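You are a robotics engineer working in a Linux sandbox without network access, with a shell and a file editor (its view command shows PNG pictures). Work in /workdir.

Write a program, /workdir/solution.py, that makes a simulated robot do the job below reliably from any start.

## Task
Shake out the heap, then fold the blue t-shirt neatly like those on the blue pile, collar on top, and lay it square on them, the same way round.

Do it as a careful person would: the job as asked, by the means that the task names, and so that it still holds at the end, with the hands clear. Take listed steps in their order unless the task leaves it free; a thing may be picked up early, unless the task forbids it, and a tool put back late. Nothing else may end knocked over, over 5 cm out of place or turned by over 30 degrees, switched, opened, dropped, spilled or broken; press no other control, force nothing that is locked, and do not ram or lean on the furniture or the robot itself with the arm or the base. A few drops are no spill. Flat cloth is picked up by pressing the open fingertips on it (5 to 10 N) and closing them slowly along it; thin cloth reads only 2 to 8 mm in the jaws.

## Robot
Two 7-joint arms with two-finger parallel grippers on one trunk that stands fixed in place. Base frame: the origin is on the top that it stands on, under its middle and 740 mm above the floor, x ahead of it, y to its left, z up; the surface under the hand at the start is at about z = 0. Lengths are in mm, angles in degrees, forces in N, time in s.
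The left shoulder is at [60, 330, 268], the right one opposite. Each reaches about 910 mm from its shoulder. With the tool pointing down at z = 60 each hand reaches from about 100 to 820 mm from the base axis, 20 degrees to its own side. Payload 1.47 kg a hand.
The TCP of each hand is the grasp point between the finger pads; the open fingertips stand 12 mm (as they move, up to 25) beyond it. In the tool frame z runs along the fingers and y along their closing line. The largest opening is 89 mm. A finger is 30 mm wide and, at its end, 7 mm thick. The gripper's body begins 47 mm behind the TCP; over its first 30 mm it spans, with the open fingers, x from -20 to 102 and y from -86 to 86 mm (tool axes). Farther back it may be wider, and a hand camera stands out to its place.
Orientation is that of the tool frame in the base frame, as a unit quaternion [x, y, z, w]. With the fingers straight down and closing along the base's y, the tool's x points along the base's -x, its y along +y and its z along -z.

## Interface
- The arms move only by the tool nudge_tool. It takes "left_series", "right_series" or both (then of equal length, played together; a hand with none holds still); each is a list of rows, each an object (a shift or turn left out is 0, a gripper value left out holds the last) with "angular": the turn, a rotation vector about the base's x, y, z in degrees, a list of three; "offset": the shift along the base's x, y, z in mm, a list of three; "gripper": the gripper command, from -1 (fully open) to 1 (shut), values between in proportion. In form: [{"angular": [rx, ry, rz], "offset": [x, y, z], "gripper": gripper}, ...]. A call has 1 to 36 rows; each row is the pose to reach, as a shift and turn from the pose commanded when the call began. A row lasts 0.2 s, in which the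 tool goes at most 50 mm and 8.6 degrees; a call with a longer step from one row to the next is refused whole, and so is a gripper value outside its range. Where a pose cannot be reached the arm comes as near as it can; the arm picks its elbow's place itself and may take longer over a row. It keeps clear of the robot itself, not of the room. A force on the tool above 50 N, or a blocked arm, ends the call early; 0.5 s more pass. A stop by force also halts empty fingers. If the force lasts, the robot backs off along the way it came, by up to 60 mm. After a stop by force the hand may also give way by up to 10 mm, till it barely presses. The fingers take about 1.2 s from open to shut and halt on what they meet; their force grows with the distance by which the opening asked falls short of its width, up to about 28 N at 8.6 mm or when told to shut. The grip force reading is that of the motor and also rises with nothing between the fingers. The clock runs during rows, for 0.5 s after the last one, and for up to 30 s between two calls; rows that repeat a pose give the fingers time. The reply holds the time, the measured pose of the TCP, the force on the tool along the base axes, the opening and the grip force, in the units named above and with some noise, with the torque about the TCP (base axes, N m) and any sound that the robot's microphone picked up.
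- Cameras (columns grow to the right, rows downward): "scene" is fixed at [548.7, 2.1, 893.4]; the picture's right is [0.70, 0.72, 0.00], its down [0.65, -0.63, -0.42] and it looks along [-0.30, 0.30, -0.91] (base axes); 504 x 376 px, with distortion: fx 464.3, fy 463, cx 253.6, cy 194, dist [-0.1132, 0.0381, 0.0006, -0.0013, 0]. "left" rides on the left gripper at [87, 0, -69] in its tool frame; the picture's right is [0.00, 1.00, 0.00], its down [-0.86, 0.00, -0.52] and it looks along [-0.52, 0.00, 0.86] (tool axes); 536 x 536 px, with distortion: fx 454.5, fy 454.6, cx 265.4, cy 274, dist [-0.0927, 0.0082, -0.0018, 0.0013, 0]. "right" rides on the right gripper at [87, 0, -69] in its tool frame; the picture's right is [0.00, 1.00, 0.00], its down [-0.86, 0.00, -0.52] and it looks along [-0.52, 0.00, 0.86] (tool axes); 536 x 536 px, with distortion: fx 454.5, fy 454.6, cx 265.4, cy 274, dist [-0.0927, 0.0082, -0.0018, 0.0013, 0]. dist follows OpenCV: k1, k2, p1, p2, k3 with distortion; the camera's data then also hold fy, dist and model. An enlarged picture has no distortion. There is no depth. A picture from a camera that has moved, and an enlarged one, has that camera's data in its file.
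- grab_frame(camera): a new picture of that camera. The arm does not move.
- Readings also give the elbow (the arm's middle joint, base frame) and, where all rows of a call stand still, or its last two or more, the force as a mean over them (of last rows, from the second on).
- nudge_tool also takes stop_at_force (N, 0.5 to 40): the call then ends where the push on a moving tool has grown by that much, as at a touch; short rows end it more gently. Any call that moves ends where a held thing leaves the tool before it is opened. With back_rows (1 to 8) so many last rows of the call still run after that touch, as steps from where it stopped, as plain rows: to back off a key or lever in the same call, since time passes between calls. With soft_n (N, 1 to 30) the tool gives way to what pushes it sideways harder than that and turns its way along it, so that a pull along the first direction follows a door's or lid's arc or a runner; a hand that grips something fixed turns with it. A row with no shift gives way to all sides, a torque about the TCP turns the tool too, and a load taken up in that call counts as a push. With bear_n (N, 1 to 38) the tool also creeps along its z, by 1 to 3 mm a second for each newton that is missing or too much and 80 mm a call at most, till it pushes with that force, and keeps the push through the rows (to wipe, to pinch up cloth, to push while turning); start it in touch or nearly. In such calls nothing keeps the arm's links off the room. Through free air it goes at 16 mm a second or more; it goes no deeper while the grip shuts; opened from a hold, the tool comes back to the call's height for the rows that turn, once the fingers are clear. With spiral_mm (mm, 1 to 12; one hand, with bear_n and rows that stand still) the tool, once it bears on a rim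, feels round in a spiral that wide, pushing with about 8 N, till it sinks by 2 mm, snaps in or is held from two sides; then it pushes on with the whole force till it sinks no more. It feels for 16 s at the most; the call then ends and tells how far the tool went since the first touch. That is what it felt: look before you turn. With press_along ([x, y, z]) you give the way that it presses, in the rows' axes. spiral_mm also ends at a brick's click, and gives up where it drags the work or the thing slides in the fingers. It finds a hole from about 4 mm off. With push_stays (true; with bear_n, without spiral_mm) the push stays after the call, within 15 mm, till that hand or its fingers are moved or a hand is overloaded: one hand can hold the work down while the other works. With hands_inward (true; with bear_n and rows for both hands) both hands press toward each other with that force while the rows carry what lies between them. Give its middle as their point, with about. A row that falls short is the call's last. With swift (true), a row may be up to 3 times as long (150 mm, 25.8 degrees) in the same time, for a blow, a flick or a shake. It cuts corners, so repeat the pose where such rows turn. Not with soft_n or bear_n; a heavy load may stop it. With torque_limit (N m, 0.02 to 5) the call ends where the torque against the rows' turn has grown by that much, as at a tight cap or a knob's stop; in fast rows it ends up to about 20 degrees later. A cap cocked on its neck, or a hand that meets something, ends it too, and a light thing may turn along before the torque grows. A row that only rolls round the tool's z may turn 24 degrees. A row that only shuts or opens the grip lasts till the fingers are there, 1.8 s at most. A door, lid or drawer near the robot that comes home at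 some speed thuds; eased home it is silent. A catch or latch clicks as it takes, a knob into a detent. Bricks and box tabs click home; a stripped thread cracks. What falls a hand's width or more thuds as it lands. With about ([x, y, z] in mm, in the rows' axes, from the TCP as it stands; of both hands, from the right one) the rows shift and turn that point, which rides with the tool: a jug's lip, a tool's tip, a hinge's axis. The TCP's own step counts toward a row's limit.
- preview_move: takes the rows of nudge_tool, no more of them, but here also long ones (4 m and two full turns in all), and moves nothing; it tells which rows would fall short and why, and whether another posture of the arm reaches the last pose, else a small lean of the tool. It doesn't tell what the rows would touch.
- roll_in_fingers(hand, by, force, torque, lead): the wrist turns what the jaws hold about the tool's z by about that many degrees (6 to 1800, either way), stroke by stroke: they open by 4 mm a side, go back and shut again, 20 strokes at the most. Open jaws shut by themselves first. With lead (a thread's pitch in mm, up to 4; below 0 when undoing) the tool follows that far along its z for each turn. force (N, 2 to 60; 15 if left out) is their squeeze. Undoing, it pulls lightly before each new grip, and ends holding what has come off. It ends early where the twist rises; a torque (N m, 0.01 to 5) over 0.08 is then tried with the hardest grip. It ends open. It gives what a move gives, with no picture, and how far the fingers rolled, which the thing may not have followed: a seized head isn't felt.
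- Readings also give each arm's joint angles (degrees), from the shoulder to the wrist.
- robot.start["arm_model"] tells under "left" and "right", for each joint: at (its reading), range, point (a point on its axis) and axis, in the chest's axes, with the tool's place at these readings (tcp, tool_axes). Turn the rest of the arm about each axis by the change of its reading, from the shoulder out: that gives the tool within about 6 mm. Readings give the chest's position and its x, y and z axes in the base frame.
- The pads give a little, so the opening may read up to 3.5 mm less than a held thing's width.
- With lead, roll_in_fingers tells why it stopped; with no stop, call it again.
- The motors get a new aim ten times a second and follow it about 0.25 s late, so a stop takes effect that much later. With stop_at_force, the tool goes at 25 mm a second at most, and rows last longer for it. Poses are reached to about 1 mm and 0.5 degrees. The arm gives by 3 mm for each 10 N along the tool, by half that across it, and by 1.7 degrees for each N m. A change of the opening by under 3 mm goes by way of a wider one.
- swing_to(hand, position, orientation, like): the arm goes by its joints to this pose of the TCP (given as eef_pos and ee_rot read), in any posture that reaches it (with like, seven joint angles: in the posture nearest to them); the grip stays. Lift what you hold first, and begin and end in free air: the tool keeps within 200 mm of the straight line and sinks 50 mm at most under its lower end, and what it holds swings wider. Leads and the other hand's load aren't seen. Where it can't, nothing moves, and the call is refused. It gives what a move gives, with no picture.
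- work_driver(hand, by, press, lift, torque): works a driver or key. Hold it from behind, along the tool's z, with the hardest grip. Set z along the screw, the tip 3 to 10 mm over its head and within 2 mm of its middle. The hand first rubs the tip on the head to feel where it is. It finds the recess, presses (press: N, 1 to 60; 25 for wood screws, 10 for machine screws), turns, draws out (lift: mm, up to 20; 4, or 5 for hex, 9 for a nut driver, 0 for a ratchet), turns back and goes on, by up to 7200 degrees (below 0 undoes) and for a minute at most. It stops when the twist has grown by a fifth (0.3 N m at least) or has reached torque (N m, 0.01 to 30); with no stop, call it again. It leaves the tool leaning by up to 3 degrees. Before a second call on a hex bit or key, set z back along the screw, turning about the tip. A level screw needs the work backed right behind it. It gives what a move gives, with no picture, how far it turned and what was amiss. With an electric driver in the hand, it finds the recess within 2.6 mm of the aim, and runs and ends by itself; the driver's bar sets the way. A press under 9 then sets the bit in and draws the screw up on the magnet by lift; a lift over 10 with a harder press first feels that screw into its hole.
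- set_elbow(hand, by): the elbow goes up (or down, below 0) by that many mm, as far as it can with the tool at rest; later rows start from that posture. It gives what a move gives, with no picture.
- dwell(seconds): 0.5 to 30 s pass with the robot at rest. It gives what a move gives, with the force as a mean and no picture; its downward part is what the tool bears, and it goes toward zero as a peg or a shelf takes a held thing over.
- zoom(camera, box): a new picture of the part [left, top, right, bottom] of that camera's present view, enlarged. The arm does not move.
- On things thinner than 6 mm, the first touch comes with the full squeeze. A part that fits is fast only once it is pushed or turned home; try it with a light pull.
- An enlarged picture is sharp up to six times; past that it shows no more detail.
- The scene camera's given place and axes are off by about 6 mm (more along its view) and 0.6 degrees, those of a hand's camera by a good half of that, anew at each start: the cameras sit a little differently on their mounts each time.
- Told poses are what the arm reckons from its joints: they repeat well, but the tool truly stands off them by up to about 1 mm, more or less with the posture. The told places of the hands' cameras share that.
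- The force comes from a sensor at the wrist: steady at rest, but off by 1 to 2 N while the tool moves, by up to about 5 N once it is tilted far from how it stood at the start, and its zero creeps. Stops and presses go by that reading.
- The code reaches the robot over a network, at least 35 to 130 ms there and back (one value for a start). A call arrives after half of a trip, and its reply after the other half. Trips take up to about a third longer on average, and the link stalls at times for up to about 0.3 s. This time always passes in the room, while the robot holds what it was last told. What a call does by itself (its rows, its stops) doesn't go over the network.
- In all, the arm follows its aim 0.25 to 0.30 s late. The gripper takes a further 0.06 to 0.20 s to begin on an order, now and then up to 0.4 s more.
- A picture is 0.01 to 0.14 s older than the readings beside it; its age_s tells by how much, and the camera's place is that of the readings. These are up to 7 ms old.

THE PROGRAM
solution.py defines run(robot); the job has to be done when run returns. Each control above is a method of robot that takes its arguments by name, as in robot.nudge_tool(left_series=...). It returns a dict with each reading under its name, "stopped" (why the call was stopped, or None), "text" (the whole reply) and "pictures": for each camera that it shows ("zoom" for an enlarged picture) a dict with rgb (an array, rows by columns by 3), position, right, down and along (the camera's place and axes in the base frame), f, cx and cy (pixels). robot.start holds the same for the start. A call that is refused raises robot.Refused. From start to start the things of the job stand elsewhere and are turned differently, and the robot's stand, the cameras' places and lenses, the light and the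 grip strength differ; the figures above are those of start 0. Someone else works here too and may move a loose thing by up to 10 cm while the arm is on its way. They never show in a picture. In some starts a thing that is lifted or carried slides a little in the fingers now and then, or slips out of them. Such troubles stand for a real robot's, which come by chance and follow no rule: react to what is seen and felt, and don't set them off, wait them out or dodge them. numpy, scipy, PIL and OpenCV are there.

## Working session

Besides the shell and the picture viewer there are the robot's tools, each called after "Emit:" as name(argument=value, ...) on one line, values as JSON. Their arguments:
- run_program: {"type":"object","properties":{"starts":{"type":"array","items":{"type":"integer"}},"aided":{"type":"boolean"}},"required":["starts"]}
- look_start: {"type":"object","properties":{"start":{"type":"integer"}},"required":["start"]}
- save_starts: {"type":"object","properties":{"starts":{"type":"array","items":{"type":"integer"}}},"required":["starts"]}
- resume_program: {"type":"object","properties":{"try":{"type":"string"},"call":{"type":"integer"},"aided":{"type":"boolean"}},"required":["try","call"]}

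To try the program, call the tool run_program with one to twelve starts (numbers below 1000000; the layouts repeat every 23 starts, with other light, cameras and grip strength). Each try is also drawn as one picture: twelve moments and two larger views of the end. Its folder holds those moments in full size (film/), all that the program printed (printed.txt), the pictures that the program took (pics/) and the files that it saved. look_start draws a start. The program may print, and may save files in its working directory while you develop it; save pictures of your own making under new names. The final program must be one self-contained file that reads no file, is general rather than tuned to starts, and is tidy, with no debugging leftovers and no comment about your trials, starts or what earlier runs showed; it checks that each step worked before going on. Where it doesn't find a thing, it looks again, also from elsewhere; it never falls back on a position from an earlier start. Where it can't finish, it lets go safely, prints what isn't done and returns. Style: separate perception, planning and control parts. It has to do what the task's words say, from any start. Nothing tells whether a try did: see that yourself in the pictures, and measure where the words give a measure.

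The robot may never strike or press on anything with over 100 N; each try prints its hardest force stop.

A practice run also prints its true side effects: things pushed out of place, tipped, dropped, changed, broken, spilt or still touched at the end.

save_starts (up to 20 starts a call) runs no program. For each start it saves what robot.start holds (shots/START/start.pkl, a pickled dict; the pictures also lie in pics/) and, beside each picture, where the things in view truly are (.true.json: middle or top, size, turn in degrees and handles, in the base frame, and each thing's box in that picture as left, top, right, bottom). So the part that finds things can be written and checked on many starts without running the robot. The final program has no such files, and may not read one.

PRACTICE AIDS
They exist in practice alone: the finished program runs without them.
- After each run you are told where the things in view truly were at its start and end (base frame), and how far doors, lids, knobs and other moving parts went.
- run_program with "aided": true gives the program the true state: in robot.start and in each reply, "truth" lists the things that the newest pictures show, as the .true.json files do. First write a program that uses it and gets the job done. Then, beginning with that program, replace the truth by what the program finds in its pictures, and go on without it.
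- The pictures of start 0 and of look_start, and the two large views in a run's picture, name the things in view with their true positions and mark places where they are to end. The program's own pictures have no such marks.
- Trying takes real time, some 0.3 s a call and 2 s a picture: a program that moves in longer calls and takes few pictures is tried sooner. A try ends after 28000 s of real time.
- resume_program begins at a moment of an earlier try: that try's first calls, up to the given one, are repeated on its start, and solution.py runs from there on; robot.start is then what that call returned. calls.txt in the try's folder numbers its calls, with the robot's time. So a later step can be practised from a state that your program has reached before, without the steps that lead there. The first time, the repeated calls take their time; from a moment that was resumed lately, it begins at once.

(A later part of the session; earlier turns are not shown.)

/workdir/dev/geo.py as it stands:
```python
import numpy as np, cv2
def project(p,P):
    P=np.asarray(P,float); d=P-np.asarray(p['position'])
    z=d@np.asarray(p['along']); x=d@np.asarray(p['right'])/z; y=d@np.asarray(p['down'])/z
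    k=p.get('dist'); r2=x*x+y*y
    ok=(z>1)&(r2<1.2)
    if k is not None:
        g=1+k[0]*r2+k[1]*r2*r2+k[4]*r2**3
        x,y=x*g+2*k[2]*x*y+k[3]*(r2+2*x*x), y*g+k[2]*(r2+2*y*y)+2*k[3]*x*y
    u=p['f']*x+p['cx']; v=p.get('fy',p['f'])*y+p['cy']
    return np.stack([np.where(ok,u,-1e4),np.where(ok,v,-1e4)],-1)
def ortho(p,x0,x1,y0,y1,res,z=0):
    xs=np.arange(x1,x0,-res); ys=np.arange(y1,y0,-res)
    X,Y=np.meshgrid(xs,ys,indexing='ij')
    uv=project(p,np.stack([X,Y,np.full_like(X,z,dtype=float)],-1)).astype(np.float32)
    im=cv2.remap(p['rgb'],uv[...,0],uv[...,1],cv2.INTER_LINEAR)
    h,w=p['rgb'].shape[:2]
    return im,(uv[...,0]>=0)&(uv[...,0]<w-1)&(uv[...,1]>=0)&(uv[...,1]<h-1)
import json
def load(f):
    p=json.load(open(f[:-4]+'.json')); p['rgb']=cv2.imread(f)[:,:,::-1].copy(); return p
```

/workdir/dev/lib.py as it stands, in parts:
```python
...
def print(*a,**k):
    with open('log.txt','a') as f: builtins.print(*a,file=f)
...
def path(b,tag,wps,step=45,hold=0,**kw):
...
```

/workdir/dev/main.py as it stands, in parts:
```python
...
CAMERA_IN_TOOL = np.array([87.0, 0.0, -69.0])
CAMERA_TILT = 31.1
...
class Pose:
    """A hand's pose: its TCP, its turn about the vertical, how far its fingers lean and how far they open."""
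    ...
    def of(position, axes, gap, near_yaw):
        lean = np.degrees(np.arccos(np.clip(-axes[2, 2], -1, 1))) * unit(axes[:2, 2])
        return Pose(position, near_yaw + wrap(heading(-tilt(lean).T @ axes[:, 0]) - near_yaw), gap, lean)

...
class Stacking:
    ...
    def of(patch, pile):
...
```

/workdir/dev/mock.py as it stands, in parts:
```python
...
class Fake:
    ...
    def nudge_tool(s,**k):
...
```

```bash
cd /workdir/dev; cat parts/d_cloth.py; tail -32 parts/b_perception.py
```

```text
# ---------------------------------------------------------------------------------------------------
# Planning: the cloth
# ---------------------------------------------------------------------------------------------------

PINCH_GAP = 34.0
PINCH_HEIGHT = 6.0
HEM_GRIP = 142.0
SLEEVE_GRIP = 244.0
FOLD_GRIP = 14.0
HEAP_AREA = 45000.0

# Paths of the hands as (s, z) in the frame where the shirt is to lie.
HANG, HANG_SHAKEN = (230, 425), (90, 395)
LAY = [(90, 345), (400, 35), (420, 10)]
RAISE = (230, 475)
FLING = [(270, 465), (-10, 465), (-10, 465), (120, 355), (400, 45), (425, 10)]
SHORT_FLING = [(270, 465), (70, 465), (70, 465), (140, 345), (400, 45), (425, 10)]


@dataclass
class Workplace:
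    """Where the shirt is to lie, and on which side of it (+1 or -1 in t) the left hand works."""
    frame: Frame
    left_side: int
    margin: float
    outline: np.ndarray


class Room:
    """A quick planar model of where cloth may lie and of where a hand can work."""

    def __init__(self, planner, pile, things):
        self.arms, self.table, self.pile = planner.arms, planner.table, pile
        self.things = cKDTree(np.vstack([things, [(1e4, 1e4)]]))
        self.posts = [arm.shoulder[:2] for arm in self.arms.values()] + [MAST.centres[0, :2]]
        self.pile_hand = min(HANDS, key=lambda hand: norm(pile.centre - self.arms[hand].shoulder[:2]))

    def margin(self, points):
        return np.min([self.table.inside(points) - 10, self.pile.distance(points) - 10,
                       self.things.query(points, distance_upper_bound=150)[0] - 30]
                      + [norm(points - post) - 75 for post in self.posts], 0)

    def reach(self, hand, xy, z):
        arm = self.arms[hand]
        base = arm.shoulder[:2]
        radius = norm(xy - base)
        outward = (xy - base) / radius[:, None]
        out, up = radius - arm.wrist_aside, z + 25 + arm.wrist_behind - arm.shoulder[2]
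        span = np.hypot(out, up)
        cosine = (arm.upper_arm ** 2 + span ** 2 - arm.forearm ** 2) / (2 * arm.upper_arm * span)
        bend = np.arccos(np.clip(cosine, -1, 1))
        elbow = base + outward * (arm.upper_arm * np.cos(np.arctan2(up, out) + bend))[:, None]
        return np.min([arm.upper_arm + arm.forearm - 10 - span, radius - 215,
                       self.table.wall_distance(xy) - 85, self.table.wall_distance(base + outward * out[:, None]) - 125,
                       self.table.wall_distance(elbow) - 120, self.beside(hand, xy, MAST.centres[0, :2]) - 85,
                       norm(xy - MAST.centres[0, :2]) - 125,
                       norm(xy - self.arms[other(hand)].shoulder[:2]) - 170], 0)

    def beside(self, hand, xy, points):
        """How far points lie from the line between a shoulder and its hand."""
        base = self.arms[hand].shoulder[:2]
        share = np.clip(((points - base) * (xy - base)).sum(-1) / norm(xy - base) ** 2, 0, 1)
        return norm(base + share[:, None] * (xy - base) - points)

    def both(self, left, right, z):
        """The margin with the two hands at places, their arms not crossed."""
        apart = np.minimum(self.beside("left", left, right), self.beside("right", right, left))
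        (lx, ly), (rx, ry) = (left - self.arms["right"].shoulder[:2]).T, (right - self.arms["right"].shoulder[:2]).T
        (ax, ay), (bx, by) = (left - self.arms["left"].shoulder[:2]).T, (right - self.arms["left"].shoulder[:2]).T
        crossed = (rx * ly - ry * lx < 0) & (bx * ay - by * ax < 0)
        return np.min([self.reach("left", left, z), self.reach("right", right, z),
                       np.where(crossed, -200, apart - 100)], 0)


class WorkplaceFinder:
    """Rates all places and headings on the table."""

    def __init__(self, room):
        self.room = room
        middles = np.stack(np.meshgrid(np.arange(100, 700, 20.0), np.arange(-500, 500, 20.0)), -1).reshape(-1, 2)
        middles = middles[room.table.inside(middles) > 200]
        self.angles = np.repeat(np.arange(0, 360, 7.5), len(middles))
        self.origins = np.tile(middles, (48, 1)) - SHIRT_LENGTH / 2 * direction(self.angles)

    def at(self, s, t):
        return self.origins + s * direction(self.angles) + t * direction(self.angles + 90)

    def both(self, left, right, z):
        return self.room.both(self.at(*left), self.at(*right), z)

    def either(self, moves):
        """The margin of two-handed moves (first place, second place, z), whichever hand takes which."""
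        return np.maximum(np.min([self.both(a, b, z) for a, b, z in moves], 0),
                          np.min([self.both(b, a, z) for a, b, z in moves], 0))

    def free(self, outline):
        points = [self.at(s, t) for share in (1, 0.4) for s, t in densify(outline * [1.0, share], 60 / share)]
        return self.room.margin(np.array(points)).min(0)

    def best(self, outline, margins, half_span, path):
        """The best place with the left hand on either side, the better first; a far worse one is left out."""
        places, room = [], self.free(outline)
        for side in (1, -1):
            reaches = [self.both((s, side * half_span), (s, -side * half_span), z) for s, z in path]
            rated = np.array([room] + margins + reaches)
            i = np.argmin(np.exp(-np.clip(rated, -300, 300) / 15).sum(0))
            frame = Frame(self.origins[i], self.angles[i])
            places.append(Workplace(frame, side, float(rated[:, i].min()), frame.world(outline)))
        places.sort(key=lambda place: -place.margin)
        return [place for place in places if place.margin > min(-10.0, places[0].margin - 10)]

    def for_shaking(self):
        outline = np.array([(120, -170), (430, -260), (430, 260), (120, 170)])
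        return self.best(outline, [], SLEEVE_GRIP, [HANG, HANG_SHAKEN] + LAY)

    def for_folding(self):
        to_pile = self.room.pile.frame.at(-150, 0) - self.at(225, 0)
        facing_pile = -(to_pile * direction(self.angles)).sum(-1) / np.maximum(norm(to_pile), 150)
        margins = [self.room.reach(self.room.pile_hand, self.at(225, 0), 0), 30 + 25 * facing_pile,
                   self.either([((s, 72), (s, -72), 10) for s in (425, 40)])]
        margins += [self.either([((120, side * 225), (415, side * 150), 0), ((120, -side * 50), (415, 0), 10)])
                    for side in (1, -1)]
        return self.best(OUTLINE, margins, HEM_GRIP, [RAISE] + FLING)


@dataclass
class Grip:
    """Where to pinch: the place, the heading from the edge into the cloth, the opening and the tips' height.

    The hand creeps inward as it shuts, by as much as the inner finger is not to pull at the top layer.
    A hold that is thinner than the thickness given has missed some layers. On the pile, the height is felt for.
    """
    xy: np.ndarray
    inward: float
    gap: float = PINCH_GAP
    z: float = PINCH_HEIGHT
    lean: tuple = (0.0, 0.0)
    creep: float = 0.0
    thickness: float = 0.0
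    on_pile: bool = False

    def pose(self, xy=None, z=None, turn=0.0, gap=0.0):
        return fingertips(self.xy if xy is None else xy, self.z if z is None else z, self.inward + turn, gap, self.lean)


def with_leans(grips):
    """The grips as they are, then with the hands leaning to either side, which gains room and reach."""
    for leans in sorted(itertools.product((0, 18, -18), repeat=len(grips)), key=np.count_nonzero):
        yield [replace(grip, lean=lean * direction(grip.inward + 90)) for grip, lean in zip(grips, leans)]


def approach_steps(grips):
    return [Step(tuple(g.pose(z=HOVER - 20, gap=g.gap) for g in grips)), Step(tuple(g.pose(gap=g.gap) for g in grips))]


def release_steps(last, gap, wipes=()):
    """Open, stroke the edges flat along the wipes, and rise."""
    steps = [Step(tuple(p.moved(gap=gap) for p in last.poses), least_rows=3)]
    pairs = list(itertools.zip_longest(steps[0].poses, wipes, fillvalue=np.zeros(2)))
    if wipes:
        steps.append(Step(tuple(p.moved(wipe, 15, gap=gap) for p, wipe in pairs)))
    return steps + [Step(tuple(p.moved(1.5 * wipe, max(90, HOVER - p.position[2]), gap=gap) for p, wipe in pairs))]


def end_grips(patch):
    """Grips at the two ends of the cloth."""
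    axis = np.linalg.eigh(np.cov(patch.points.T))[1][:, 1]
    return [Grip(patch.extreme(sign * axis, 12) - 2 * sign * axis, heading(-sign * axis)) for sign in (1, -1)]


def edge_grip(patch, point):
    inward = heading(patch.points[norm(patch.points - point) < 45].mean(0) - point)
    return Grip(point + 8 * direction(inward), inward)


def corner_grips(patch, dice):
    """Pairs of grips at corners, in an order of chance that favours those that a hem or a seam may join."""
    def unlike_hem(pair):
        length = norm(pair[0].xy - pair[1].xy)
        hollow = np.abs(patch.depth_at(np.linspace(pair[0].xy, pair[1].xy, 9))).max()
        return abs(length - 290) + 2 * min(hollow, 60) + dice.uniform(0, 120)

    pairs = itertools.combinations([edge_grip(patch, corner) for corner in patch.corners()], 2)
    return sorted(([a, b] for a, b in pairs if 140 < norm(a.xy - b.xy) < 2 * SLEEVE_GRIP), key=unlike_hem)[:4]


def shoulder_grips(patch, chest):
    """Grips at the outermost points on both sides of a frame on the chest."""
    s, t = chest.local(patch.outline).T
    off_line = np.maximum(0, np.abs(s + 15) - 30)
    return [edge_grip(patch, patch.outline[np.argmax(side * t - 2 * off_line)]) for side in (1, -1)]


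def drawn_along(points, start, way):
    """Where points of cloth come to lie when it is drawn from a place: each trails as if on a string."""
    rays = points - start - way
    return start + way + rays * np.minimum(1.0, norm(points - start) / np.maximum(norm(rays), 1e-6))[:, None]


def drag_ways(patch, wanted, goal, room):
    """Pairs of a grip and a way to draw it; first those that bring two wanted grips into reach and crumple least."""
    rim, targets = patch.outline[::15], np.array([grip.xy for grip in wanted])

    def cost(option):
        grip, way = option
        moved, pair = drawn_along(rim, grip.xy, way), drawn_along(targets, grip.xy, way)
        crumpled = (norm(rim - grip.xy) - norm(moved - grip.xy - way)).mean()
        ground = room.margin(grip.xy + np.outer(np.linspace(0.3, 1, 8), way)).min()
        return (-min(60.0, room.both(pair, pair[::-1], 120).max()) + 0.2 * norm(pair.mean(0) - goal) + 2 * crumpled
                + 5 * max(0.0, 50 - ground) - 2 * min(0.0, room.margin(moved).min()) + 0.2 * norm(way))

    ways = [length * direction(angle) for length in (80, 140, 210) for angle in range(0, 360, 30)]
    grips = wanted + [edge_grip(patch, corner) for corner in patch.corners() if patch.area > HEAP_AREA]
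    return sorted(itertools.product(grips, ways), key=cost)[:40]


class Carry:
    """Poses of two grips, the left hand's first, that hold the shirt between them across a workplace."""

    def __init__(self, grips, place):
        self.grips, self.place = grips, place
        line = grips[0].xy - grips[1].xy
        self.middle, self.half = grips[0].xy - line / 2, norm(line) / 2
        self.line = 90 + wrap(heading(line) - 90)
        self.turn = 90 + wrap(place.frame.angle + 90 * place.left_side - 90) - self.line

    def step(self, middle, z, share=1.0, **options):
        arm = self.half * direction(self.line + share * self.turn)
        grips = [replace(grip, lean=np.multiply(grip.lean, 1 - share)) for grip in self.grips]
        return Step(tuple(grip.pose(middle + sign * arm, z, share * self.turn) for grip, sign in zip(grips, (1, -1))),
                    **options)

    def through(self, path, **options):
        return [self.step(self.place.frame.at(s, 0), z, **options) for s, z in path]

    def shake(self):
        return self.through([HANG_SHAKEN, HANG_SHAKEN, HANG, HANG] * 3, pace=149.0, swift=True)


@dataclass
class Fold:
    """Pinched edges carried inward by their travels, on arcs about the crease, and drawn apart to stay taut."""
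    grips: list
    travels: list
    landing: float
    tension: float = 0.0
    reaching: float = 0.0

    @property
    def wipes(self):
        return [18.0 * direction(grip.inward) for grip in self.grips]

    def leaning(self):
        return [replace(self, grips=grips) for grips in with_leans(self.grips)]

    def parts(self):
        return [replace(self, grips=[grip], travels=[travel]) for grip, travel in zip(self.grips, self.travels)]

    def steps(self, deeper=(0.0, 0.0)):
        """The steps, for pinches that were set so much deeper into the cloth than planned."""
        steps, apart = [], self.tension * unit(self.grips[0].xy - self.grips[-1].xy)
        for angle in (30, 60, 90, 120, 150, 170, 180):
            poses = []
            for grip, travel, depth, sign in zip(self.grips, self.travels, deeper, (1, -1)):
                ahead = depth + 14 + (travel - 2 * depth - 14) * (1 - np.cos(np.radians(angle))) / 2
                rise = (travel - 6) / 2 * np.sin(np.radians(angle)) * (0.85 if travel > 200 else 1.0)
                xy = grip.xy + ahead * direction(grip.inward) + sign * apart * min(1.0, angle / 60)
                lean = grip.lean + self.reaching * angle / 180 * direction(grip.inward)
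                poses.append(replace(grip, lean=lean).pose(xy, rise + self.landing * angle / 180))
            steps.append(Step(tuple(poses), least_rows=2))
        return steps


def sleeve_fold(patch, frame):
    """Fold the sleeves that lie out in along the side seams."""
    grips, travels = [], []
    for side in (1, -1):
        deep = frame.local(patch.view.xy[patch.depth > 11]) * [1, side]
        upper = deep[deep[:, 0] < 230]
        s, t = upper[upper[:, 1] > upper[:, 1].max() - 8].mean(0)
        if t > SHIRT_HALF_WIDTH + 22:
            grips.append(Grip(frame.at(s, side * t), frame.angle - 90 * side))
            travels.append(2 * (t - SHIRT_HALF_WIDTH) - 16 + np.interp(t, (180, 225), (20, 0)))
    print("sleeves", [frame.local(g.xy).round().tolist() for g in grips])  # dbg
    return Fold(grips, travels, 12.0)


def side_fold(patch, frame, side, width):
    """Fold a side in by its shoulder and its hem corner, toward a strip of a width that tapers to the hem."""
    inward = frame.angle - 90 * side
    hem = edge_along(patch, frame.at(300, side * 130), frame.angle) + 300
    shoulder, corner = [(s, edge_along(patch, frame.at(s, 0), inward + 180) - 10) for s in (110, hem - 25)]
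    opposite = np.mean([edge_along(patch, frame.at(s, 0), inward) for s in (110, 180, 250)])
    crease = width / 2 + (np.clip(width / 2 - opposite, -8, 8) if opposite < 120 else 0.0)
    return Fold([Grip(frame.at(s, side * t), inward) for s, t in (shoulder, corner)],
                [2 * (shoulder[1] - crease) - 7, corner[1] + SHIRT_HALF_WIDTH - 2 * crease - 24], 12.0)


def half_folds(patch, strip):
    """Ways to fold a strip by its shoulders over its hem; the hands lean apart and ahead to get room."""
    frame, sides = strip.frame, (1, -1)
    for reaching, lean in itertools.product((0, 12, 24), (11, 17)):
        t = min(72.0, strip.width / 2 - 13)
        starts = [100 - edge_along(patch, frame.at(100, side * t), frame.angle + 180, 6) + 18 for side in sides]
        grips = [Grip(frame.at(s, side * t), frame.angle, 49.0, 8.0, -side * lean * frame.across, thickness=2.85)
                 for s, side in zip(starts, sides)]
        yield Fold(grips, [max(strip.length, SHIRT_LENGTH - 11) - 2 * s for s in starts], 24.0, 6.0, reaching)


def turning_steps(grips):
    """Lift a flat shirt by grips at one side and lay it down in the same place on its other face."""
    return [Step(tuple(grip.pose(grip.xy + ahead * direction(grip.inward), z) for grip in grips))
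            for ahead, z in ((0, 60), (190, 430), (70, 345), (340, 35), (360, 10))]


class Tow:
    """Draws a folded shirt by its fold over the table and up onto the pile, from the collar's end.

    It is never let hang, for its sides would spring open. Like a trailer it turns about a point behind the hand.
    """

    TRAIL = 150.0
    HEIGHT = 35.0

    def __init__(self, bundle, pile):
        self.bundle, self.pile, frame = bundle, pile, bundle.frame
        xy = frame.at(bundle.length - FOLD_GRIP, 0)
        on_pile = pile.distance(xy) < 40
        self.grip = Grip(xy, frame.angle + 180, 44.0, pile.height if on_pile else 9.0, creep=18.0, on_pile=on_pile)

    def bundle_at(self, xy, yaw):
        """Where the shirt lies when the hand that draws it is at a place."""
        ahead = Frame(xy, yaw - 90)
        return replace(self.bundle, frame=Frame(ahead.at(FOLD_GRIP - self.bundle.length, 0), ahead.angle))

    def track(self, run_up, lead_out, lead_in):
        """The turning point's frames on a Bezier curve from where it lies to a place before the pile."""
        start, goal = self.grip.xy - self.TRAIL * self.bundle.frame.along, self.pile.frame.at(-run_up, 0)
        knots = np.array([start, start + lead_out * self.bundle.frame.along,
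                          goal - lead_in * self.pile.frame.along, goal])
        k = np.linspace(0, 1, 200)[:, None]
        points = np.hstack([(1 - k) ** 3, 3 * k * (1 - k) ** 2, 3 * k * k * (1 - k), k ** 3]) @ knots
        headings = [self.bundle.frame.angle, *map(heading, np.diff(points, axis=0)[1:]), self.pile.frame.angle]
        angles = np.degrees(np.unwrap(np.radians(headings)))
        progress = np.r_[0, np.cumsum(norm(np.diff(points, axis=0)) / 50 + np.abs(np.diff(angles)) / 15)]
        picks = np.linspace(0, progress[-1], int(progress[-1]) + 2)
        return [Frame(np.array([x, y]), angle)
                for x, y, angle in zip(*(np.interp(picks, progress, values) for values in (*points.T, angles)))]

    def tracks(self, room):
        """Tracks, first those with clear ground, easy reach, little turning and a straight run at the pile."""
        if self.grip.on_pile:
            return [[]]
        tail = Frame(np.array([self.TRAIL + FOLD_GRIP - self.bundle.length, 0]), 0)
        body = Box(tail, self.bundle.length - 40, self.bundle.width)
        outline, rated = densify(body.corners(), 60), []
        for run_up, *leads in itertools.product((70, 100, 140, 180, 220, 280), *[(15, 60, 110, 160, 220, 320)] * 2):
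            frames = self.track(run_up, *leads)
            turns = np.abs(np.diff([frame.angle for frame in frames]))
            twisting = np.maximum(0, turns - 0.6 * norm(np.diff([frame.origin for frame in frames], axis=0))).sum()
            ground = room.margin(np.vstack([frame.world(outline) for frame in frames[1:-3] or frames])).min()
            hand_way = np.array([frame.at(self.TRAIL, 0) for frame in frames])
            reach = room.reach(room.pile_hand, hand_way, self.HEIGHT).min()
            cost = (twisting + 0.3 * turns.sum() + 0.6 * max(0, 180 - run_up)
                    - 4 * min(0.0, ground + 10) - 6 * min(0.0, reach - 10))
            rated.append((cost, frames))
        return [frames for _, frames in sorted(rated, key=lambda option: option[0])[:8]]

    def steps_onto_pile(self, track):
        """The steps along a track and over the pile; the last one sets the fold down.

        The collar's end cuts the last bend short, so the hand swerves to the outside of it.
        """
        start, pile = self.bundle.frame.angle, self.pile
        path = [(frame.at(self.TRAIL, 0), frame.angle - start) for frame in track]
        turn = path[-1][1] if path else wrap(pile.frame.angle - start)
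        now = pile.frame.local(path[-1][0] if path else self.grip.xy)[0]
        end = 0.75 * pile.length + 0.25 * self.bundle.length - FOLD_GRIP - 3
        swerve = np.clip(0.12 * (track[len(track) // 2].angle - track[-1].angle), -18, 18) if track else 0.0
        path += [(pile.frame.at(s, swerve), turn) for s in (-30, 70) if s > now + 15]
        heights = [np.interp(pile.distance(xy), (-70, 30, 130), (pile.height + 80, pile.height + 60, self.HEIGHT))
                   for xy, _ in path]
        return [Step((self.grip.pose(xy, z, yaw),), 28.0) for (xy, yaw), z in zip(path, heights)] + [
            Step((self.grip.pose(pile.frame.at(max(now, end - 25), 0), pile.height + 45, turn),), 25.0),
            Step((self.grip.pose(pile.frame.at(end, 0), pile.height + 20, turn),), 15.0)]

    def steps_along(self, track):
        """The steps along a track that ends on the table."""
        start, last = self.bundle.frame.angle, track[-1]
        return [Step((self.grip.pose(frame.at(self.TRAIL + ahead, 0), z, frame.angle - start),), 28.0)
                for frame, ahead, z in [(frame, 0, self.HEIGHT) for frame in track] + [(last, 15, 14.0)]]


def ways_off_pile(patch, pile, goal):
    """A grip at the near end of the cloth on the pile, with steps that bring it to a goal; the highest way first."""
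    end, before = patch.extreme(-pile.frame.along, 15) + 12 * pile.frame.along, pile.frame.at(-150, 0)
    on_pile = pile.distance(end) < 30
    grip = Grip(end, pile.frame.angle, 44.0, pile.height if on_pile else 9.0, on_pile=on_pile)
    for top, beyond in itertools.product((400, 280, 160), (120, 0)):
        path = (end, 0.6 * top), (before, top), (goal, top), (goal + beyond * unit(goal - before), 30)
        yield grip, [Step((grip.pose(xy, z),)) for xy, z in path]


def smoothing_steps(frame, z, gaps, drift=0.0):
    """The fingertips at a frame's origin, opening across it and drifting aside by a share of that."""
    return [Step((fingertips(frame.at(0, drift * (gap - gaps[0])), z, frame.angle + 90, gap),)) for gap in gaps]


        return "a piece of it sticks out"
    return None


@dataclass
class Stacking:
    """How a shirt lies on the pile: its emblem's place, how far a ridge narrows that, and its overhang."""
    emblem: np.ndarray
    slack: float
    skew: float
    overhang: float
    aside: float

    @staticmethod
    def of(patch, pile):
        if patch.print_frame() is None:
            return None
        emblem, outline = pile.frame.local(patch.emblem), pile.frame.local(patch.outline)
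        along, across = emblem.std(0)
        skew = wrap(patch.print_frame().angle - pile.frame.angle)
        overhang = (np.abs(outline - [pile.length / 2, 0]) - [pile.length / 2, pile.width / 2]).max()
        return Stacking(emblem.mean(0), 4 * (along - across), skew, overhang,
                        (outline[:, 1].min() + outline[:, 1].max()) / 2)

    def flaw(self):
        if self.overhang > 29:
            return "it hangs over the pile's edge"
        if abs(self.emblem[1]) > 23 or abs(self.skew) > 17 or not 96 < self.emblem[0] < 148:
            return "it does not lie square on the pile"
        return "it is rumpled" if abs(self.slack) > 16 else None
```

```bash
cd /workdir; ls; ls tries 2>/dev/null | tail -15; d=$(ls -d */*049*2579* 2>/dev/null | head -1); echo $d; ls dev
```

```text
dev
pics
runs
shots
solution.py
start0
view
runs/049_start2579
__pycache__
build.sh
creases.py
ctl.py
devrun.py
drawlay.py
e1.py
e2.py
e3.py
e4.py
ed.py
exp.py
expt.py
fin.py
fin2.py
final.py
fitik.py
geo.py
kin.py
last.py
layouts.py
lib.py
looks.py
main.py
mock.py
mock2.py
mont.py
ov.py
parts
parts_flip
parts_v35
parts_v41
parts_v43
parts_v45
parts_v46
parts_v48
parts_v49
rep.py
resume_old.py
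seq.py
sheet.py
sheet2.py
sides.py
sim.py
state.py
surveys.py
t_col.py
t_flat.py
t_h.py
t_heap.py
t_hem.py
t_l3.py
t_l3b.py
t_l3c.py
t_m.py
t_mast.py
t_min.py
t_one.py
t_p2.py
t_pile.py
t_pull.py
t_r2.py
t_r3.py
t_route.py
t_sl.py
t_table.py
t_terms.py
t_w2.py
t_w3.py
t_wall.py
t_why.py
towtest.py
truth.py
variant.py
vary.py
wrapper_solution.py
```

```bash
cd /workdir; ls runs/049_start2579; cat runs/049_start2579/printed.txt | head -50; sed -n 88,125p runs/049_start2579/calls.txt; sed -n 160,185p runs/049_start2579/calls.txt; cat dev/sim.py; cat dev/wrapper_solution.py; cat dev/devrun.py
```

```text
calls.txt
film
film.png
pics
printed.txt
solution.py
Setback: the left hand fell short of its goal
Setback: the left hand fell short of its goal
Setback: the left hand fell short of its goal
Starting over: the last step failed three times.
Setback: stopped in row 15 (right hand): the force on the tool passed its limit at 50 N (the readings are from after the stop); the commanded pose is now the measured one
Setback: the left hand fell short of its goal
Setback: the left hand fell short of its goal
Setback: the left hand fell short of its goal
Starting over: the last step failed three times.
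Setback: the left hand fell short of its goal
Setback: the left hand fell short of its goal
Setback: the left hand fell short of its goal
Starting over: the last step failed three times.
Setback: the left hand fell short of its goal
Setback: the left hand fell short of its goal
Setback: the left hand fell short of its goal
Starting over: the last step failed three times.
Setback: the left hand fell short of its goal
Setback: the left hand fell short of its goal
Setback: the left hand fell short of its goal
Starting over: the last step failed three times.
Setback: the left hand fell short of its goal
Setback: the left hand fell short of its goal
Setback: the left hand fell short of its goal
Starting over: the last step failed three times.
Setback: the left hand fell short of its goal
Setback: the left hand fell short of its goal
Setback: the left hand fell short of its goal
Starting over: the last step failed three times.
Setback: the left hand fell short of its goal
Setback: the left hand fell short of its goal
Not done: the shirt does not lie folded on the pile.
88 178.4 s nudge_tool
89 180.9 s nudge_tool
90 184.3 s nudge_tool
91 187.0 s nudge_tool
92 189.8 s swing_to
93 191.4 s swing_to
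94 193.2 s nudge_tool
95 193.3 s grab_frame
96 195.7 s nudge_tool
97 198.4 s nudge_tool
98 200.6 s swing_to
99 200.7 s grab_frame
100 200.8 s grab_frame
101 201.7 s nudge_tool
102 205.9 s swing_to
103 208.1 s swing_to
104 209.5 s nudge_tool
105 209.6 s grab_frame
106 212.0 s nudge_tool
107 216.3 s nudge_tool
108 217.7 s swing_to
109 217.8 s grab_frame
110 217.9 s grab_frame
111 219.6 s nudge_tool
112 222.5 s swing_to
113 223.8 s swing_to
114 225.3 s nudge_tool
115 225.4 s grab_frame
116 228.2 s nudge_tool
117 230.7 s nudge_tool
118 232.1 s swing_to
119 232.2 s grab_frame
120 232.3 s grab_frame
121 233.2 s nudge_tool
122 235.3 s swing_to
123 237.4 s swing_to
124 238.9 s nudge_tool
125 239.0 s grab_frame
160 328.0 s grab_frame
161 328.1 s grab_frame
162 329.9 s nudge_tool
163 332.3 s nudge_tool
164 336.4 s nudge_tool
165 339.2 s nudge_tool
166 341.8 s nudge_tool
167 344.7 s swing_to
168 346.3 s swing_to
169 348.7 s nudge_tool
170 348.8 s grab_frame
171 356.0 s nudge_tool
172 359.0 s nudge_tool
173 362.1 s swing_to
174 363.8 s nudge_tool
175 363.9 s grab_frame
176 370.4 s nudge_tool
177 373.2 s nudge_tool
178 375.5 s swing_to
179 377.2 s nudge_tool
180 377.3 s grab_frame
181 383.5 s nudge_tool
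182 386.4 s nudge_tool
183 389.6 s swing_to
184 391.2 s nudge_tool
185 391.3 s grab_frame
"""sim.py layouts... : whole job on the fake robot with drawn pictures and scripted cloth"""
from mock import *
import builtins,io,sys
WOOD,BLUE=(190,150,100),(45,95,135)
class World(Fake):
    def __init__(s,n,seed):
        st,pl,pile,heap=layout(n); super().__init__(st,pl); s.log=False; s.rng=np.random.default_rng(seed); s.pile=replace(pile,height=34); s.table=pl.table
        c=np.array(heap['corners'])[:,:2]; m=c.mean(0); a=heading(c[0]-c[1]); k=direction(np.arange(0,360,20))*[120,70]
        s.cloth=(Frame(m,a),k,None,8); s.out=[]; s.gap={h:4 for h in HANDS}
    def layer(s,fr,poly,emb):
        im=np.zeros((1000,1000,4),np.uint8); P=lambda p:np.round((fr.world(p)+[700,1000])/2*16).astype(np.int32)
        cv2.fillPoly(im,[P(poly)],BLUE+(255,),cv2.LINE_8,4)
        if emb is not None:
            e,sg=emb; cv2.fillPoly(im,[P(47*direction(np.arange(0,360,10))+[e,0])],(235,130,40,255),cv2.LINE_8,4)
            cv2.fillPoly(im,[P(np.array([(e+sg*58,-50),(e+sg*76,-50),(e+sg*76,50),(e+sg*58,50)]))],(215,215,210,255),cv2.LINE_8,4)
        return im
    def grab_frame(s,camera):
        pic=dict(s.start['pictures'][camera]); pic['dist']=np.zeros(5); pic['fy']=pic['f']
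        if camera!='scene':
            a=s.st[camera].axes; tip=np.radians(CAMERA_TILT)
            pic.update(position=s.st[camera].tcp+a@CAMERA_IN_TOOL,right=a[:,1],down=a@[-np.cos(tip),0,-np.sin(tip)],along=a@[-np.sin(tip),0,np.cos(tip)])
        h,w=pic['rgb'].shape[:2]; u,v=np.meshgrid(np.arange(w),np.arange(h)); pos=np.array(pic['position'],float)
        ray=np.array(pic['along'])+((u-pic['cx'])/pic['f'])[...,None]*np.array(pic['right'])+((v-pic['cy'])/pic['f'])[...,None]*np.array(pic['down'])
        at=lambda z:pos[:2]+ray[...,:2]*((z-pos[2])/np.minimum(ray[...,2],-1e-3))[...,None]
        xy=at(0); im=np.zeros((h,w,3),np.uint8); im[:]=(70,68,66); im[s.table.inside(xy)>0]=WOOD; im[s.table.wall_distance(xy)<0]=(180,178,172)
        p=s.pile; L=[(s.cloth[:3],s.cloth[3]),((p.frame,p.frame.local(p.corners()),(118,1)),p.height)]
        for args,z in sorted(L,key=lambda l:l[1]):
            q=((at(z)+[700,1000])/2).astype(np.float32); l=cv2.remap(s.layer(*args),q[...,0],q[...,1],cv2.INTER_NEAREST); im[l[...,3]>0]=l[l[...,3]>0,:3]
        pic['rgb']=im; return {'pictures':{camera:pic}}
    def dwell(s,seconds): return s.reply()
    def jitter(s,fr,d,a): return Frame(fr.origin+s.rng.normal(0,d,2),fr.angle+s.rng.normal(0,a))
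def rect(a,b,w): return np.array([(a,-w/2),(b,-w/2),(b,w/2),(a,w/2)],float)
def script(R,J):
    def after(name,f):
        o=getattr(J,name)
        def g(*a):
            n=len(R.rel); r=o(*a)
            if len(R.rel)>n and not R.done: f(*a); R.done=True
            return r
        setattr(J,name,g)
    R.rel=[]; R.done=False; orel=J.hands.release
    def rel(hands,*a): R.rel.append([R.st[h].tcp[:2] for h in hands]); R.done=False; orel(hands,*a)
    J.hands.release=rel
    def placeof(kind):
        m=np.mean(R.rel[-1],0); return min(J.workplaces[kind],key=lambda p:norm(p.frame.at(420,0)-m)).frame
    def shaken(*a):
        f=R.jitter(placeof('shake'),10,5); half=np.array([(0,50),(15,250),(90,200),(110,158),(330,152)]); R.cloth=(Frame(f.at(435,0),f.angle+180),np.vstack([half,half[::-1]*[1,-1]]),(110,1) if R.rng.random()<.5 else None,4); R.out.append('SHAKE'+'ud'[not R.cloth[2]])
    def flat(patch,hem,w):
        ls=min(J.workplaces['fold'],key=lambda p:norm(p.frame.at(420,0)-np.mean(R.rel[-1],0))).left_side; down=np.sign(hem.local(R.took)[1])==(-1 if R.cloth[2] else 1)*ls
        R.cloth=(R.jitter(Frame(placeof('fold').at(-2,0),placeof('fold').angle),8,2.5),OUTLINE.astype(float),None if down else (122,1),4); R.w=[250,250]; R.out.append('FLING')
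    def over(*a): R.cloth=(R.jitter(R.cloth[0],15,5),R.cloth[1],None,4); R.out.append('OVER')
    op=J.hands.pinch
    def pinch(g): R.took=R.st['left'].tcp[:2]; op(g)
    J.hands.pinch=pinch
    def folded(*a):
        fr,poly,_,z=R.cloth; pts=fr.local(np.array(R.rel[-1]))
        if R.stage=='fold_half': R.cloth=(Frame(fr.at(445,0),fr.angle+180),rect(0,222,184),(124,1),8); return
        if R.stage=='fold_sleeves':
            for p in pts: R.w[int(p[1]<0)]=162
        elif pts[:,0].max()>300: R.w[int(J.open_sides[0]<0)]=90
        p=densify(OUTLINE,8); R.cloth=(fr,np.c_[p[:,0],np.clip(p[:,1],-R.w[1],R.w[0])],None,4)
    def towed(b):
        if J.on_pile: R.cloth=(R.pile.frame,rect(-3,221,184),(121,1),52)
        else:
            h=[h for h in HANDS if norm(R.st[h].tcp[:2]-R.rel[-1][0])<5][0]; a=heading(R.st[h].axes[:2,1]); a=min((a,a+180),key=lambda x:abs(wrap(x-heading(R.rel[-1][0]-J.region.mean(0))))); R.cloth=(Frame(R.rel[-1][0]-208*direction(a),a),)+R.cloth[1:]
    def dragged(e): R.cloth=(Frame(R.rel[-1][0]-80*unit(R.rel[-1][0]-R.cloth[0].origin),heading(R.rel[-1][0]-R.cloth[0].origin)),)+R.cloth[1:]
    def off(): R.cloth=(Frame(R.rel[-1][0],R.rng.uniform(0,360)),direction(np.arange(0,360,20))*[120,70],None,8)
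    for n,f in (('drag',dragged),('shake_out',shaken),('fling',flat),('turn_over',over),('fold',folded),('tow',towed)): after(n,f)
    om=J.measure_pile
    def mp(**k):
        if R.stage=='take_off' and not R.done: off(); R.done=True
        return om(**k)
    J.measure_pile=mp
    for n in ('survey','spread','fold_sleeves','fold_side','fold_half','transfer','inspect','take_off'):
        def w(n=n,o=getattr(J,n)):
            R.stage=n; R.out.append(n.replace('fold_','')); R.trouble(R,J,n); return o()
        setattr(J,n,w)
def go(n,seed,verbose=False,trouble=lambda R,J,n:None,rounds=18):
    R=World(n,seed); R.trouble=trouble; J=Job(R); script(R,J); J.ROUNDS=rounds; t=time.time()
    def pr(*a):
        x=' '.join(map(str,a))
        if verbose: builtins.print(x)
        if x.startswith(('Setback','Starting','Not')): R.out.append('<'+x[:60]+'>')
    ob=J.best_of
    def bo(o,**k):
        b=ob(o,**k); R.out+=['[none]'] if b is None else [f'[{b[1].margin:.0f}]'] if b[1].margin<5 else []; return b
    J.best_of=bo; main.print=pr; main.find_table=lambda shots:R.table
    ok=J.run(); builtins.print(f'L{n} s{seed}',ok,f'{time.time()-t:.0f}s t{R.t:.0f} min{R.minm:.0f}',' '.join(R.out),flush=True); return R,J
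if __name__=='__main__':
    v='-v' in sys.argv; seed=int(sys.argv[1])
    for n in [int(x) for x in sys.argv[2:] if x!='-v'] or range(23): go(n,seed,v)
import sys; sys.path.insert(0,'/workdir/dev')
from devrun import run
import os,time,builtins,traceback,shutil,numpy as np
shutil.copy('/workdir/dev/main.py','main_used.py')
import main
T0=time.time()
def log(*a):
    with open('log.txt','a') as f: builtins.print(*a,file=f)
main.print=lambda *a:log('>>',*a)
def runno(): return int(os.getcwd().split('/')[-1].split('_')[0])
def startno(): return int(os.getcwd().split('start')[-1].split('_')[0])
class Proxy:
    def __init__(s,r): s.r=r; s.start=r.start; s.Refused=r.Refused; s.n=0; s.seen=None; s.tr(r.start)
    def tr(s,l):
        for t in l.get('truth',[]) or []:
            if t['name']=='blue t-shirt':
                k={k:v for k,v in t.items() if k not in('name','box')}
                if k!=s.seen: log('   T',k); s.seen=k
            elif t['name']=='folded blue t-shirt' and t['centre'][2]>25:
                k=(t['centre'],t['yaw'])
                if k!=getattr(s,'pile',None) if 'pile' in s.__dict__ else True: log('   P',k); s.pile=k
    def __getattr__(s,name):
        f=getattr(s.r,name)
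        def call(**kw):
            s.n+=1
            try: l=f(**kw)
            except s.r.Refused as e: log(f'#{s.n} {name} REFUSED {e}'); raise
            if name=='grab_frame': log(f'#{s.n} [{time.time()-T0:.0f}] look',kw['camera']); s.tr(l); return l
            extra=[x[:200] for x in l['text'].split('\n') if not any(x.startswith(k) for k in('hardest','stops so','left_','right_','time','chest','left joints','right joints'))]
            rows=len(kw.get('left_series') or kw.get('right_series') or [])
            st=' '.join(f"{h[0]}{[int(x) for x in l[h+'_eef_pos']]} g{l[h+'_finger_gap']} F{np.linalg.norm(l[h+'_wrist_force']):.0f}" for h in('left','right'))
            j=''
            if name=='swing_to': j=f" {kw['hand'][0]} dq{np.abs(np.array(l[kw['hand']+'_joint angles'])-kw['like']).max():.0f} {[int(x) for x in l[kw['hand']+'_joint angles']]}"
            if extra: j+=f" J{l['left_joint angles']}{l['right_joint angles']}"
            log(f"#{s.n} [{time.time()-T0:.0f}] t={l['time']} {name[:5]} {rows or ''} {[k for k in kw if k in('swift','bear_n','stop_at_force')] or ''} {st}{j} {extra or ''}")
            return l
        return call
def run(robot):
    try:
        import variant; variant.apply(main,runno(),startno(),log)
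        main.run(Proxy(robot))
    except variant.Stop: pass
    except Exception: log(traceback.format_exc()); builtins.print(traceback.format_exc()[-300:])
```

```bash
cd /workdir; ls runs/049_start2579/pics | tr '\n' ' '; cat dev/mock.py; cat > /tmp/a.py <<'E'
import sys,json,glob; sys.path.insert(0,'/workdir/dev')
from main import *
for f in sorted(glob.glob('/workdir/runs/049_start2579/pics/*.json')):
    if 'true' in f or 'scene' in f: continue
    c=json.load(open(f)); 
    r,d,a=[np.array(c[k]) for k in('right','down','along')]; tip=np.radians(CAMERA_TILT)
    x=-np.cos(tip)*d-np.sin(tip)*a; z=-np.sin(tip)*d+np.cos(tip)*a; A=np.c_[x,r,z]
    p=Pose.of(np.array(c['position'])-A@CAMERA_IN_TOOL,A,0,0)
    print(f.split('/')[-1],p.position.round(),round(p.yaw),p.lean.round())
E
python3 /tmp/a.py | sed -n 18,50p
```

```text
000_left.json 000_left.png 000_right.json 000_right.png 000_scene.json 000_scene.png 001_scene.json 001_scene.png 002_left.json 002_left.png 003_right.json 003_right.png 005_left.json 005_left.png 008_left.json 008_left.png 010_right.json 010_right.png 013_right.json 013_right.png 015_right.json 015_right.png 018_right.json 018_right.png 021_right.json 021_right.png 026_right.json 026_right.png 035_right.json 035_right.png 041_left.json 041_left.png 042_right.json 042_right.png 057_right.json 057_right.png 062_left.json 062_left.png 064_right.json 064_right.png 075_left.json 075_left.png 079_right.json 079_right.png 087_left.json 087_left.png 093_right.json 093_right.png 094_left.json 094_left.png 104_left.json 104_left.png 109_right.json 109_right.png 110_left.json 110_left.png 120_left.json 120_left.png 125_left.json 125_left.png 126_right.json 126_right.png 132_left.json 132_left.png 138_left.json 138_left.png 139_right.json 139_right.png 144_left.json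 144_left.png 150_left.json 150_left.png 151_right.json 151_right.png 156_left.json 156_left.png 161_left.json 161_left.png 162_right.json 162_right.png 173_scene.json 173_scene.png 174_left.json 174_left.png 175_right.json 175_right.png 177_left.json 177_left.png 179_left.json 179_left.png 181_right.json 181_right.png 183_right.json 183_right.png 187_left.json 187_left.png 190_left.json 190_left.png 194_left.json 194_left.png 195_right.json 195_right.png 205_left.json 205_left.png 212_left.json 212_left.png 219_left.json 219_left.png 225_left.json 225_left.png 232_left.json 232_left.png 238_left.json 238_left.png 245_left.json 245_left.png 251_left.json 251_left.png 258_left.json 258_left.png 264_left.json 264_left.png 271_left.json 271_left.png 277_left.json 277_left.png 284_left.json 284_left.png 290_left.json 290_left.png 297_left.json 297_left.png 303_left.json 303_left.png 310_left.json 310_left.png 316_left.json 316_left.png 323_left.json 323_left.png 329_left.json 329_left.png from layouts import *
import main
from geo import load
class Fake:
    class Refused(Exception): pass
    def __init__(s,st,pl):
        s.start=st; s.pl=pl; s.st={h:pl.arms[h].stance(np.array(st[h+'_joint angles'])) for h in HANDS}; s.g={h:89 for h in HANDS}; s.t=0; s.minm=999; s.log=True
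    def reply(s):
        r={'stopped':None}
        for h in HANDS:
            r.update({'time':getattr(s,'t',0.0),h+'_eef_pos':s.st[h].tcp.tolist(),h+'_ee_rot':Rotation.from_matrix(s.st[h].axes).as_quat().tolist(),h+'_joint angles':s.st[h].joints.tolist(),h+'_finger_gap':max(s.g[h],4),h+'_wrist_force':[0,0,0]})
        return r
    def nudge_tool(s,**k):
        o=dict(s.st); n=max(len(k.get(h+'_series',[])) for h in HANDS); m=999; assert n<=36; prev={h:(np.zeros(3),np.eye(3)) for h in HANDS}
        for i in range(n):
            for h in HANDS:
                if h+'_series' in k:
                    r=k[h+'_series'][i]; off=np.array(r.get('offset',[0,0,0])); M=turn_matrix(np.radians(r.get('angular',[0,0,0]))); f=3 if k.get('swift') else 1
                    assert norm(off-prev[h][0])<=50*f and np.degrees(norm(turn_vector(M@prev[h][1].T)))<=8.6*f; prev[h]=(off,M)
                    P=type('P',(),dict(position=o[h].tcp+off,axes=M@o[h].axes)); s.st[h],miss=s.pl.arms[h].approach(s.st[h],P,rounds=20); s.g[h]=(1-r['gripper'])*44.5
                    m=min(m,s.pl.margin(h,s.st[h],s.g[h]))
            m=min(m,s.st['left'].body(s.g['left']).gap_to(s.st['right'].body(s.g['right'])))
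        s.t+=n*.2+.5; s.minm=min(s.minm,m)
        if s.log: print(f'   nudge {n} m{m:.0f}',[s.st[h].tcp.round().astype(int).tolist() for h in HANDS])
        return s.reply()
    def swing_to(s,hand,position,orientation,like):
        d=np.abs(s.st[hand].joints-like).max(); s.t+=.8+d/48; s.st[hand]=s.pl.arms[hand].stance(np.array(like))
        if s.log: print('   swing',hand,round(d),np.round(position).astype(int).tolist(),np.round(like).astype(int).tolist())
        return s.reply()
    def grab_frame(s,camera): return {'pictures':{camera:s.pic}}
if __name__=='__main__':
    st,pl,pile,heap=layout(2); R=Fake(st,pl); J=Job(R); J.planner.table=pl.table; J.pile=pile; J.shakes=1; J.ground.things=lambda t:np.zeros((0,2)); J.ground.share_unseen=lambda p:0
    main.differs=lambda *a:False; J.measure_pile=lambda:None
    osh=J.hands.shot; J.hands.shot=lambda c:Shot(R.pic,False)
    J.region=surroundings(np.array([[400.,100]]),200)
    def do(stage,f):
        R.pic=load('/workdir/runs/'+f); J.patch=None; t=time.time(); n=stage(); print('==',f,'->',n and n.__name__,round(time.time()-t,1),'t',round(R.t))
    g=lambda d:sorted(glob.glob(f'/workdir/runs/{d}/pics/*left.png'))
    J.shakes=0; do(J.spread,'020_start2302/pics/007_right.png')
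    do(J.spread,'019_start531/pics/017_left.png'); do(J.spread,'019_start531/pics/031_left.png'); do(J.fold_side,'019_start531/pics/031_left.png')
    a=g('012_start71'); print(a); do(J.fold_side,a[-2][14:]); do(J.fold_half,a[-1][14:]); a=g('017_start71'); do(J.transfer,a[-2][14:]); do(J.inspect,a[-1][14:])
064_right.json [ 425. -396.  170.] -77 [ 0. -0.]
075_left.json [356. -51. 555.] 128 [ 19. -25.]
079_right.json [ 485. -300.  169.] -128 [-0.  0.]
087_left.json [366. -58. 555.] 128 [ 19. -24.]
093_right.json [180. -74. 169.] -128 [-11. -14.]
094_left.json [385. 139. 169.] -127 [-0. -0.]
104_left.json [365. -55. 555.] 128 [ 19. -24.]
109_right.json [ 440. -274.  170.] -126 [-1.  0.]
110_left.json [618. -31. 169.] -126 [-0.  0.]
120_left.json [394. -74. 476.] 129 [ 19. -24.]
125_left.json [ 223. -222.  169.] 143 [ 14. -11.]
126_right.json [ 358. -304.  168.] 143 [-14.  10.]
132_left.json [436. -76. 376.] 38 [-24. -19.]
138_left.json [ 221. -219.  170.] 141 [ 13. -10.]
139_right.json [ 349. -302.  167.] 143 [-14.  10.]
144_left.json [371. -69. 476.] 128 [ 19. -25.]
150_left.json [ 224. -223.  169.] 143 [ 14. -10.]
151_right.json [ 357. -304.  168.] 143 [-14.  10.]
156_left.json [381. -71. 476.] 129 [ 19. -25.]
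161_left.json [590.  17. 169.] 105 [-0. -0.]
162_right.json [ 354. -310.  170.] -162 [ 0. -0.]
174_left.json [317. 162. 165.] -167 [-0. -0.]
175_right.json [651. -92. 166.] -73 [-1. -0.]
177_left.json [318. 162. 165.] 73 [-0.  0.]
179_left.json [318. 162. 165.] -32 [-0. -0.]
181_right.json [651. -93. 167.] 167 [-0.  0.]
183_right.json [652. -92. 167.] 49 [-0.  0.]
187_left.json [308.  63. 376.] 133 [ 21. -23.]
190_left.json [379. -21. 555.] 132 [ 21. -23.]
194_left.json [631. -66. 169.] 36 [ 0. -0.]
195_right.json [ 386. -265.  170.] 36 [-0. -0.]
205_left.json [356. -51. 556.] 128 [ 19. -24.]
212_left.json [395. -42. 476.] 100 [  5. -31.]
```

```bash
cd /workdir; cat > solution.py <<'E'
def run(robot):
    print(robot.start["text"])
    down = [{"offset": [0, 0, -10.0 * (i + 1)]} for i in range(10)]
    for hands in (("left",), ("right",), ("left", "right")):
        print(hands, robot.preview_move(**{h + "_series": down for h in hands})["text"])
    print(robot.nudge_tool(left_series=down[:6], right_series=down[:6])["text"])
E
```

```text
(no output)
```

Emit:
resume_program(try="049_start2579", call=101)

```text
start 2579: the program ran to its end; ended at 204 s after 4 calls; force stops 0; side effects: none; picture: runs/050_start2579/film.png
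truly, at the start (base frame, mm): blue t-shirt middle [367.0, -375.0, 36.0], its own corners (two of the hem, then the upper outer ends) [[416.0, -312.0, 2.0], [380.0, -376.0, 2.0], [265.0, -356.0, 1.0], [466.0, -382.0, 1.0]], the middle of its top edge [307.0, -432.0, 5.0], 20% lying open; folded blue t-shirt middle [624.0, -216.0, 31.0], turned 125.0 degrees; folded blue t-shirt middle [615.0, -221.0, 10.0], turned 122.0 degrees
truly, at the end (base frame, mm): blue t-shirt middle [393.0, -113.0, 8.0], its own corners (two of the hem, then the upper outer ends) [[515.0, 72.0, 20.0], [554.0, 39.0, 19.0], [363.0, -188.0, 16.0], [301.0, -193.0, 19.0]], the middle of its top edge [263.0, -260.0, 5.0], 50% lying open; folded blue t-shirt middle [624.0, -216.0, 31.0], turned 125.0 degrees; folded blue t-shirt middle [615.0, -221.0, 10.0], turned 122.0 degrees
time: 201.6
left_eef_pos: [222.0, -223.2, 158.9]
left_ee_rot: [0.938, -0.312, 0.142, 0.048]
left_wrist_force: [0.2, 0.2, 0.3]
left_moment: [-0.03, 0.04, -0.02]
left_finger_gap: 48.7
left_grasp_force: 0.1
left_joint angles: [61.5, 16.7, 16.1, 112.4, -24.1, 40.5, 56.6]
left_elbow: [109.9, 207.1, 534.0]
left hand out of reach, approached as far as the arm can: row 1 (row 1: the arm would meet the other arm; short by 25.0 mm and 0.0 degrees)
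right_eef_pos: [357.8, -303.6, 132.9]
right_ee_rot: [0.938, -0.315, -0.14, -0.048]
right_wrist_force: [-0.3, -0.4, 0.2]
right_moment: [0.06, -0.04, -0.01]
right_finger_gap: 49.3
right_grasp_force: 0.1
right_joint angles: [-27.8, -15.8, 25.8, 146.9, 18.1, 63.1, 22.8]
right_elbow: [41.1, -293.9, 563.0]
left joints allow a turn about the tool's z of: [20.0, -30.0]
right joints allow a turn about the tool's z of: [20.0, -200.0]
chest position: [-0.0, -0.1, 268.1]
chest axes: [[1.0, 0.0, 0.0], [0.0, 1.0, 0.0], [0.0, 0.0, 1.0]]
('left',) left hand would fall short: row 4, 5, 6, 7, 8, 9, 10 (row 4: the arm would meet the other arm; short by 7.0 mm and 0.0 degrees; another posture of the arm reaches the last pose)
('right',) every row is in reach
('left', 'right') every row is in reach
time: 203.7
left_eef_pos: [221.8, -223.2, 98.6]
left_ee_rot: [0.938, -0.312, 0.142, 0.048]
left_wrist_force: [0.0, 0.0, 0.2]
left_moment: [0.0, 0.01, 0.0]
left_finger_gap: 48.7
left_grasp_force: 0.0
left_joint angles: [65.4, 22.5, 11.1, 114.7, -28.2, 32.6, 60.9]
left_elbow: [116.8, 180.9, 518.9]
right_eef_pos: [357.4, -303.7, 72.1]
right_ee_rot: [0.937, -0.315, -0.141, -0.047]
right_wrist_force: [-0.1, -0.4, 0.3]
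right_moment: [0.05, -0.02, -0.01]
right_finger_gap: 49.3
right_grasp_force: 0.1
right_joint angles: [-27.9, -6.2, 27.1, 150.6, 16.7, 50.3, 23.4]
right_elbow: [84.0, -315.9, 564.0]
left joints allow a turn about the tool's z of: [0.0, -160.0]
right joints allow a turn about the tool's z of: [20.0, -200.0]
chest position: [-0.0, -0.1, 268.1]
chest axes: [[1.0, 0.0, 0.0], [0.0, 1.0, 0.0], [0.0, 0.0, 1.0]]
```

```bash
cd /workdir; cp dev/final.py solution.py
```

```text
(no output)
```

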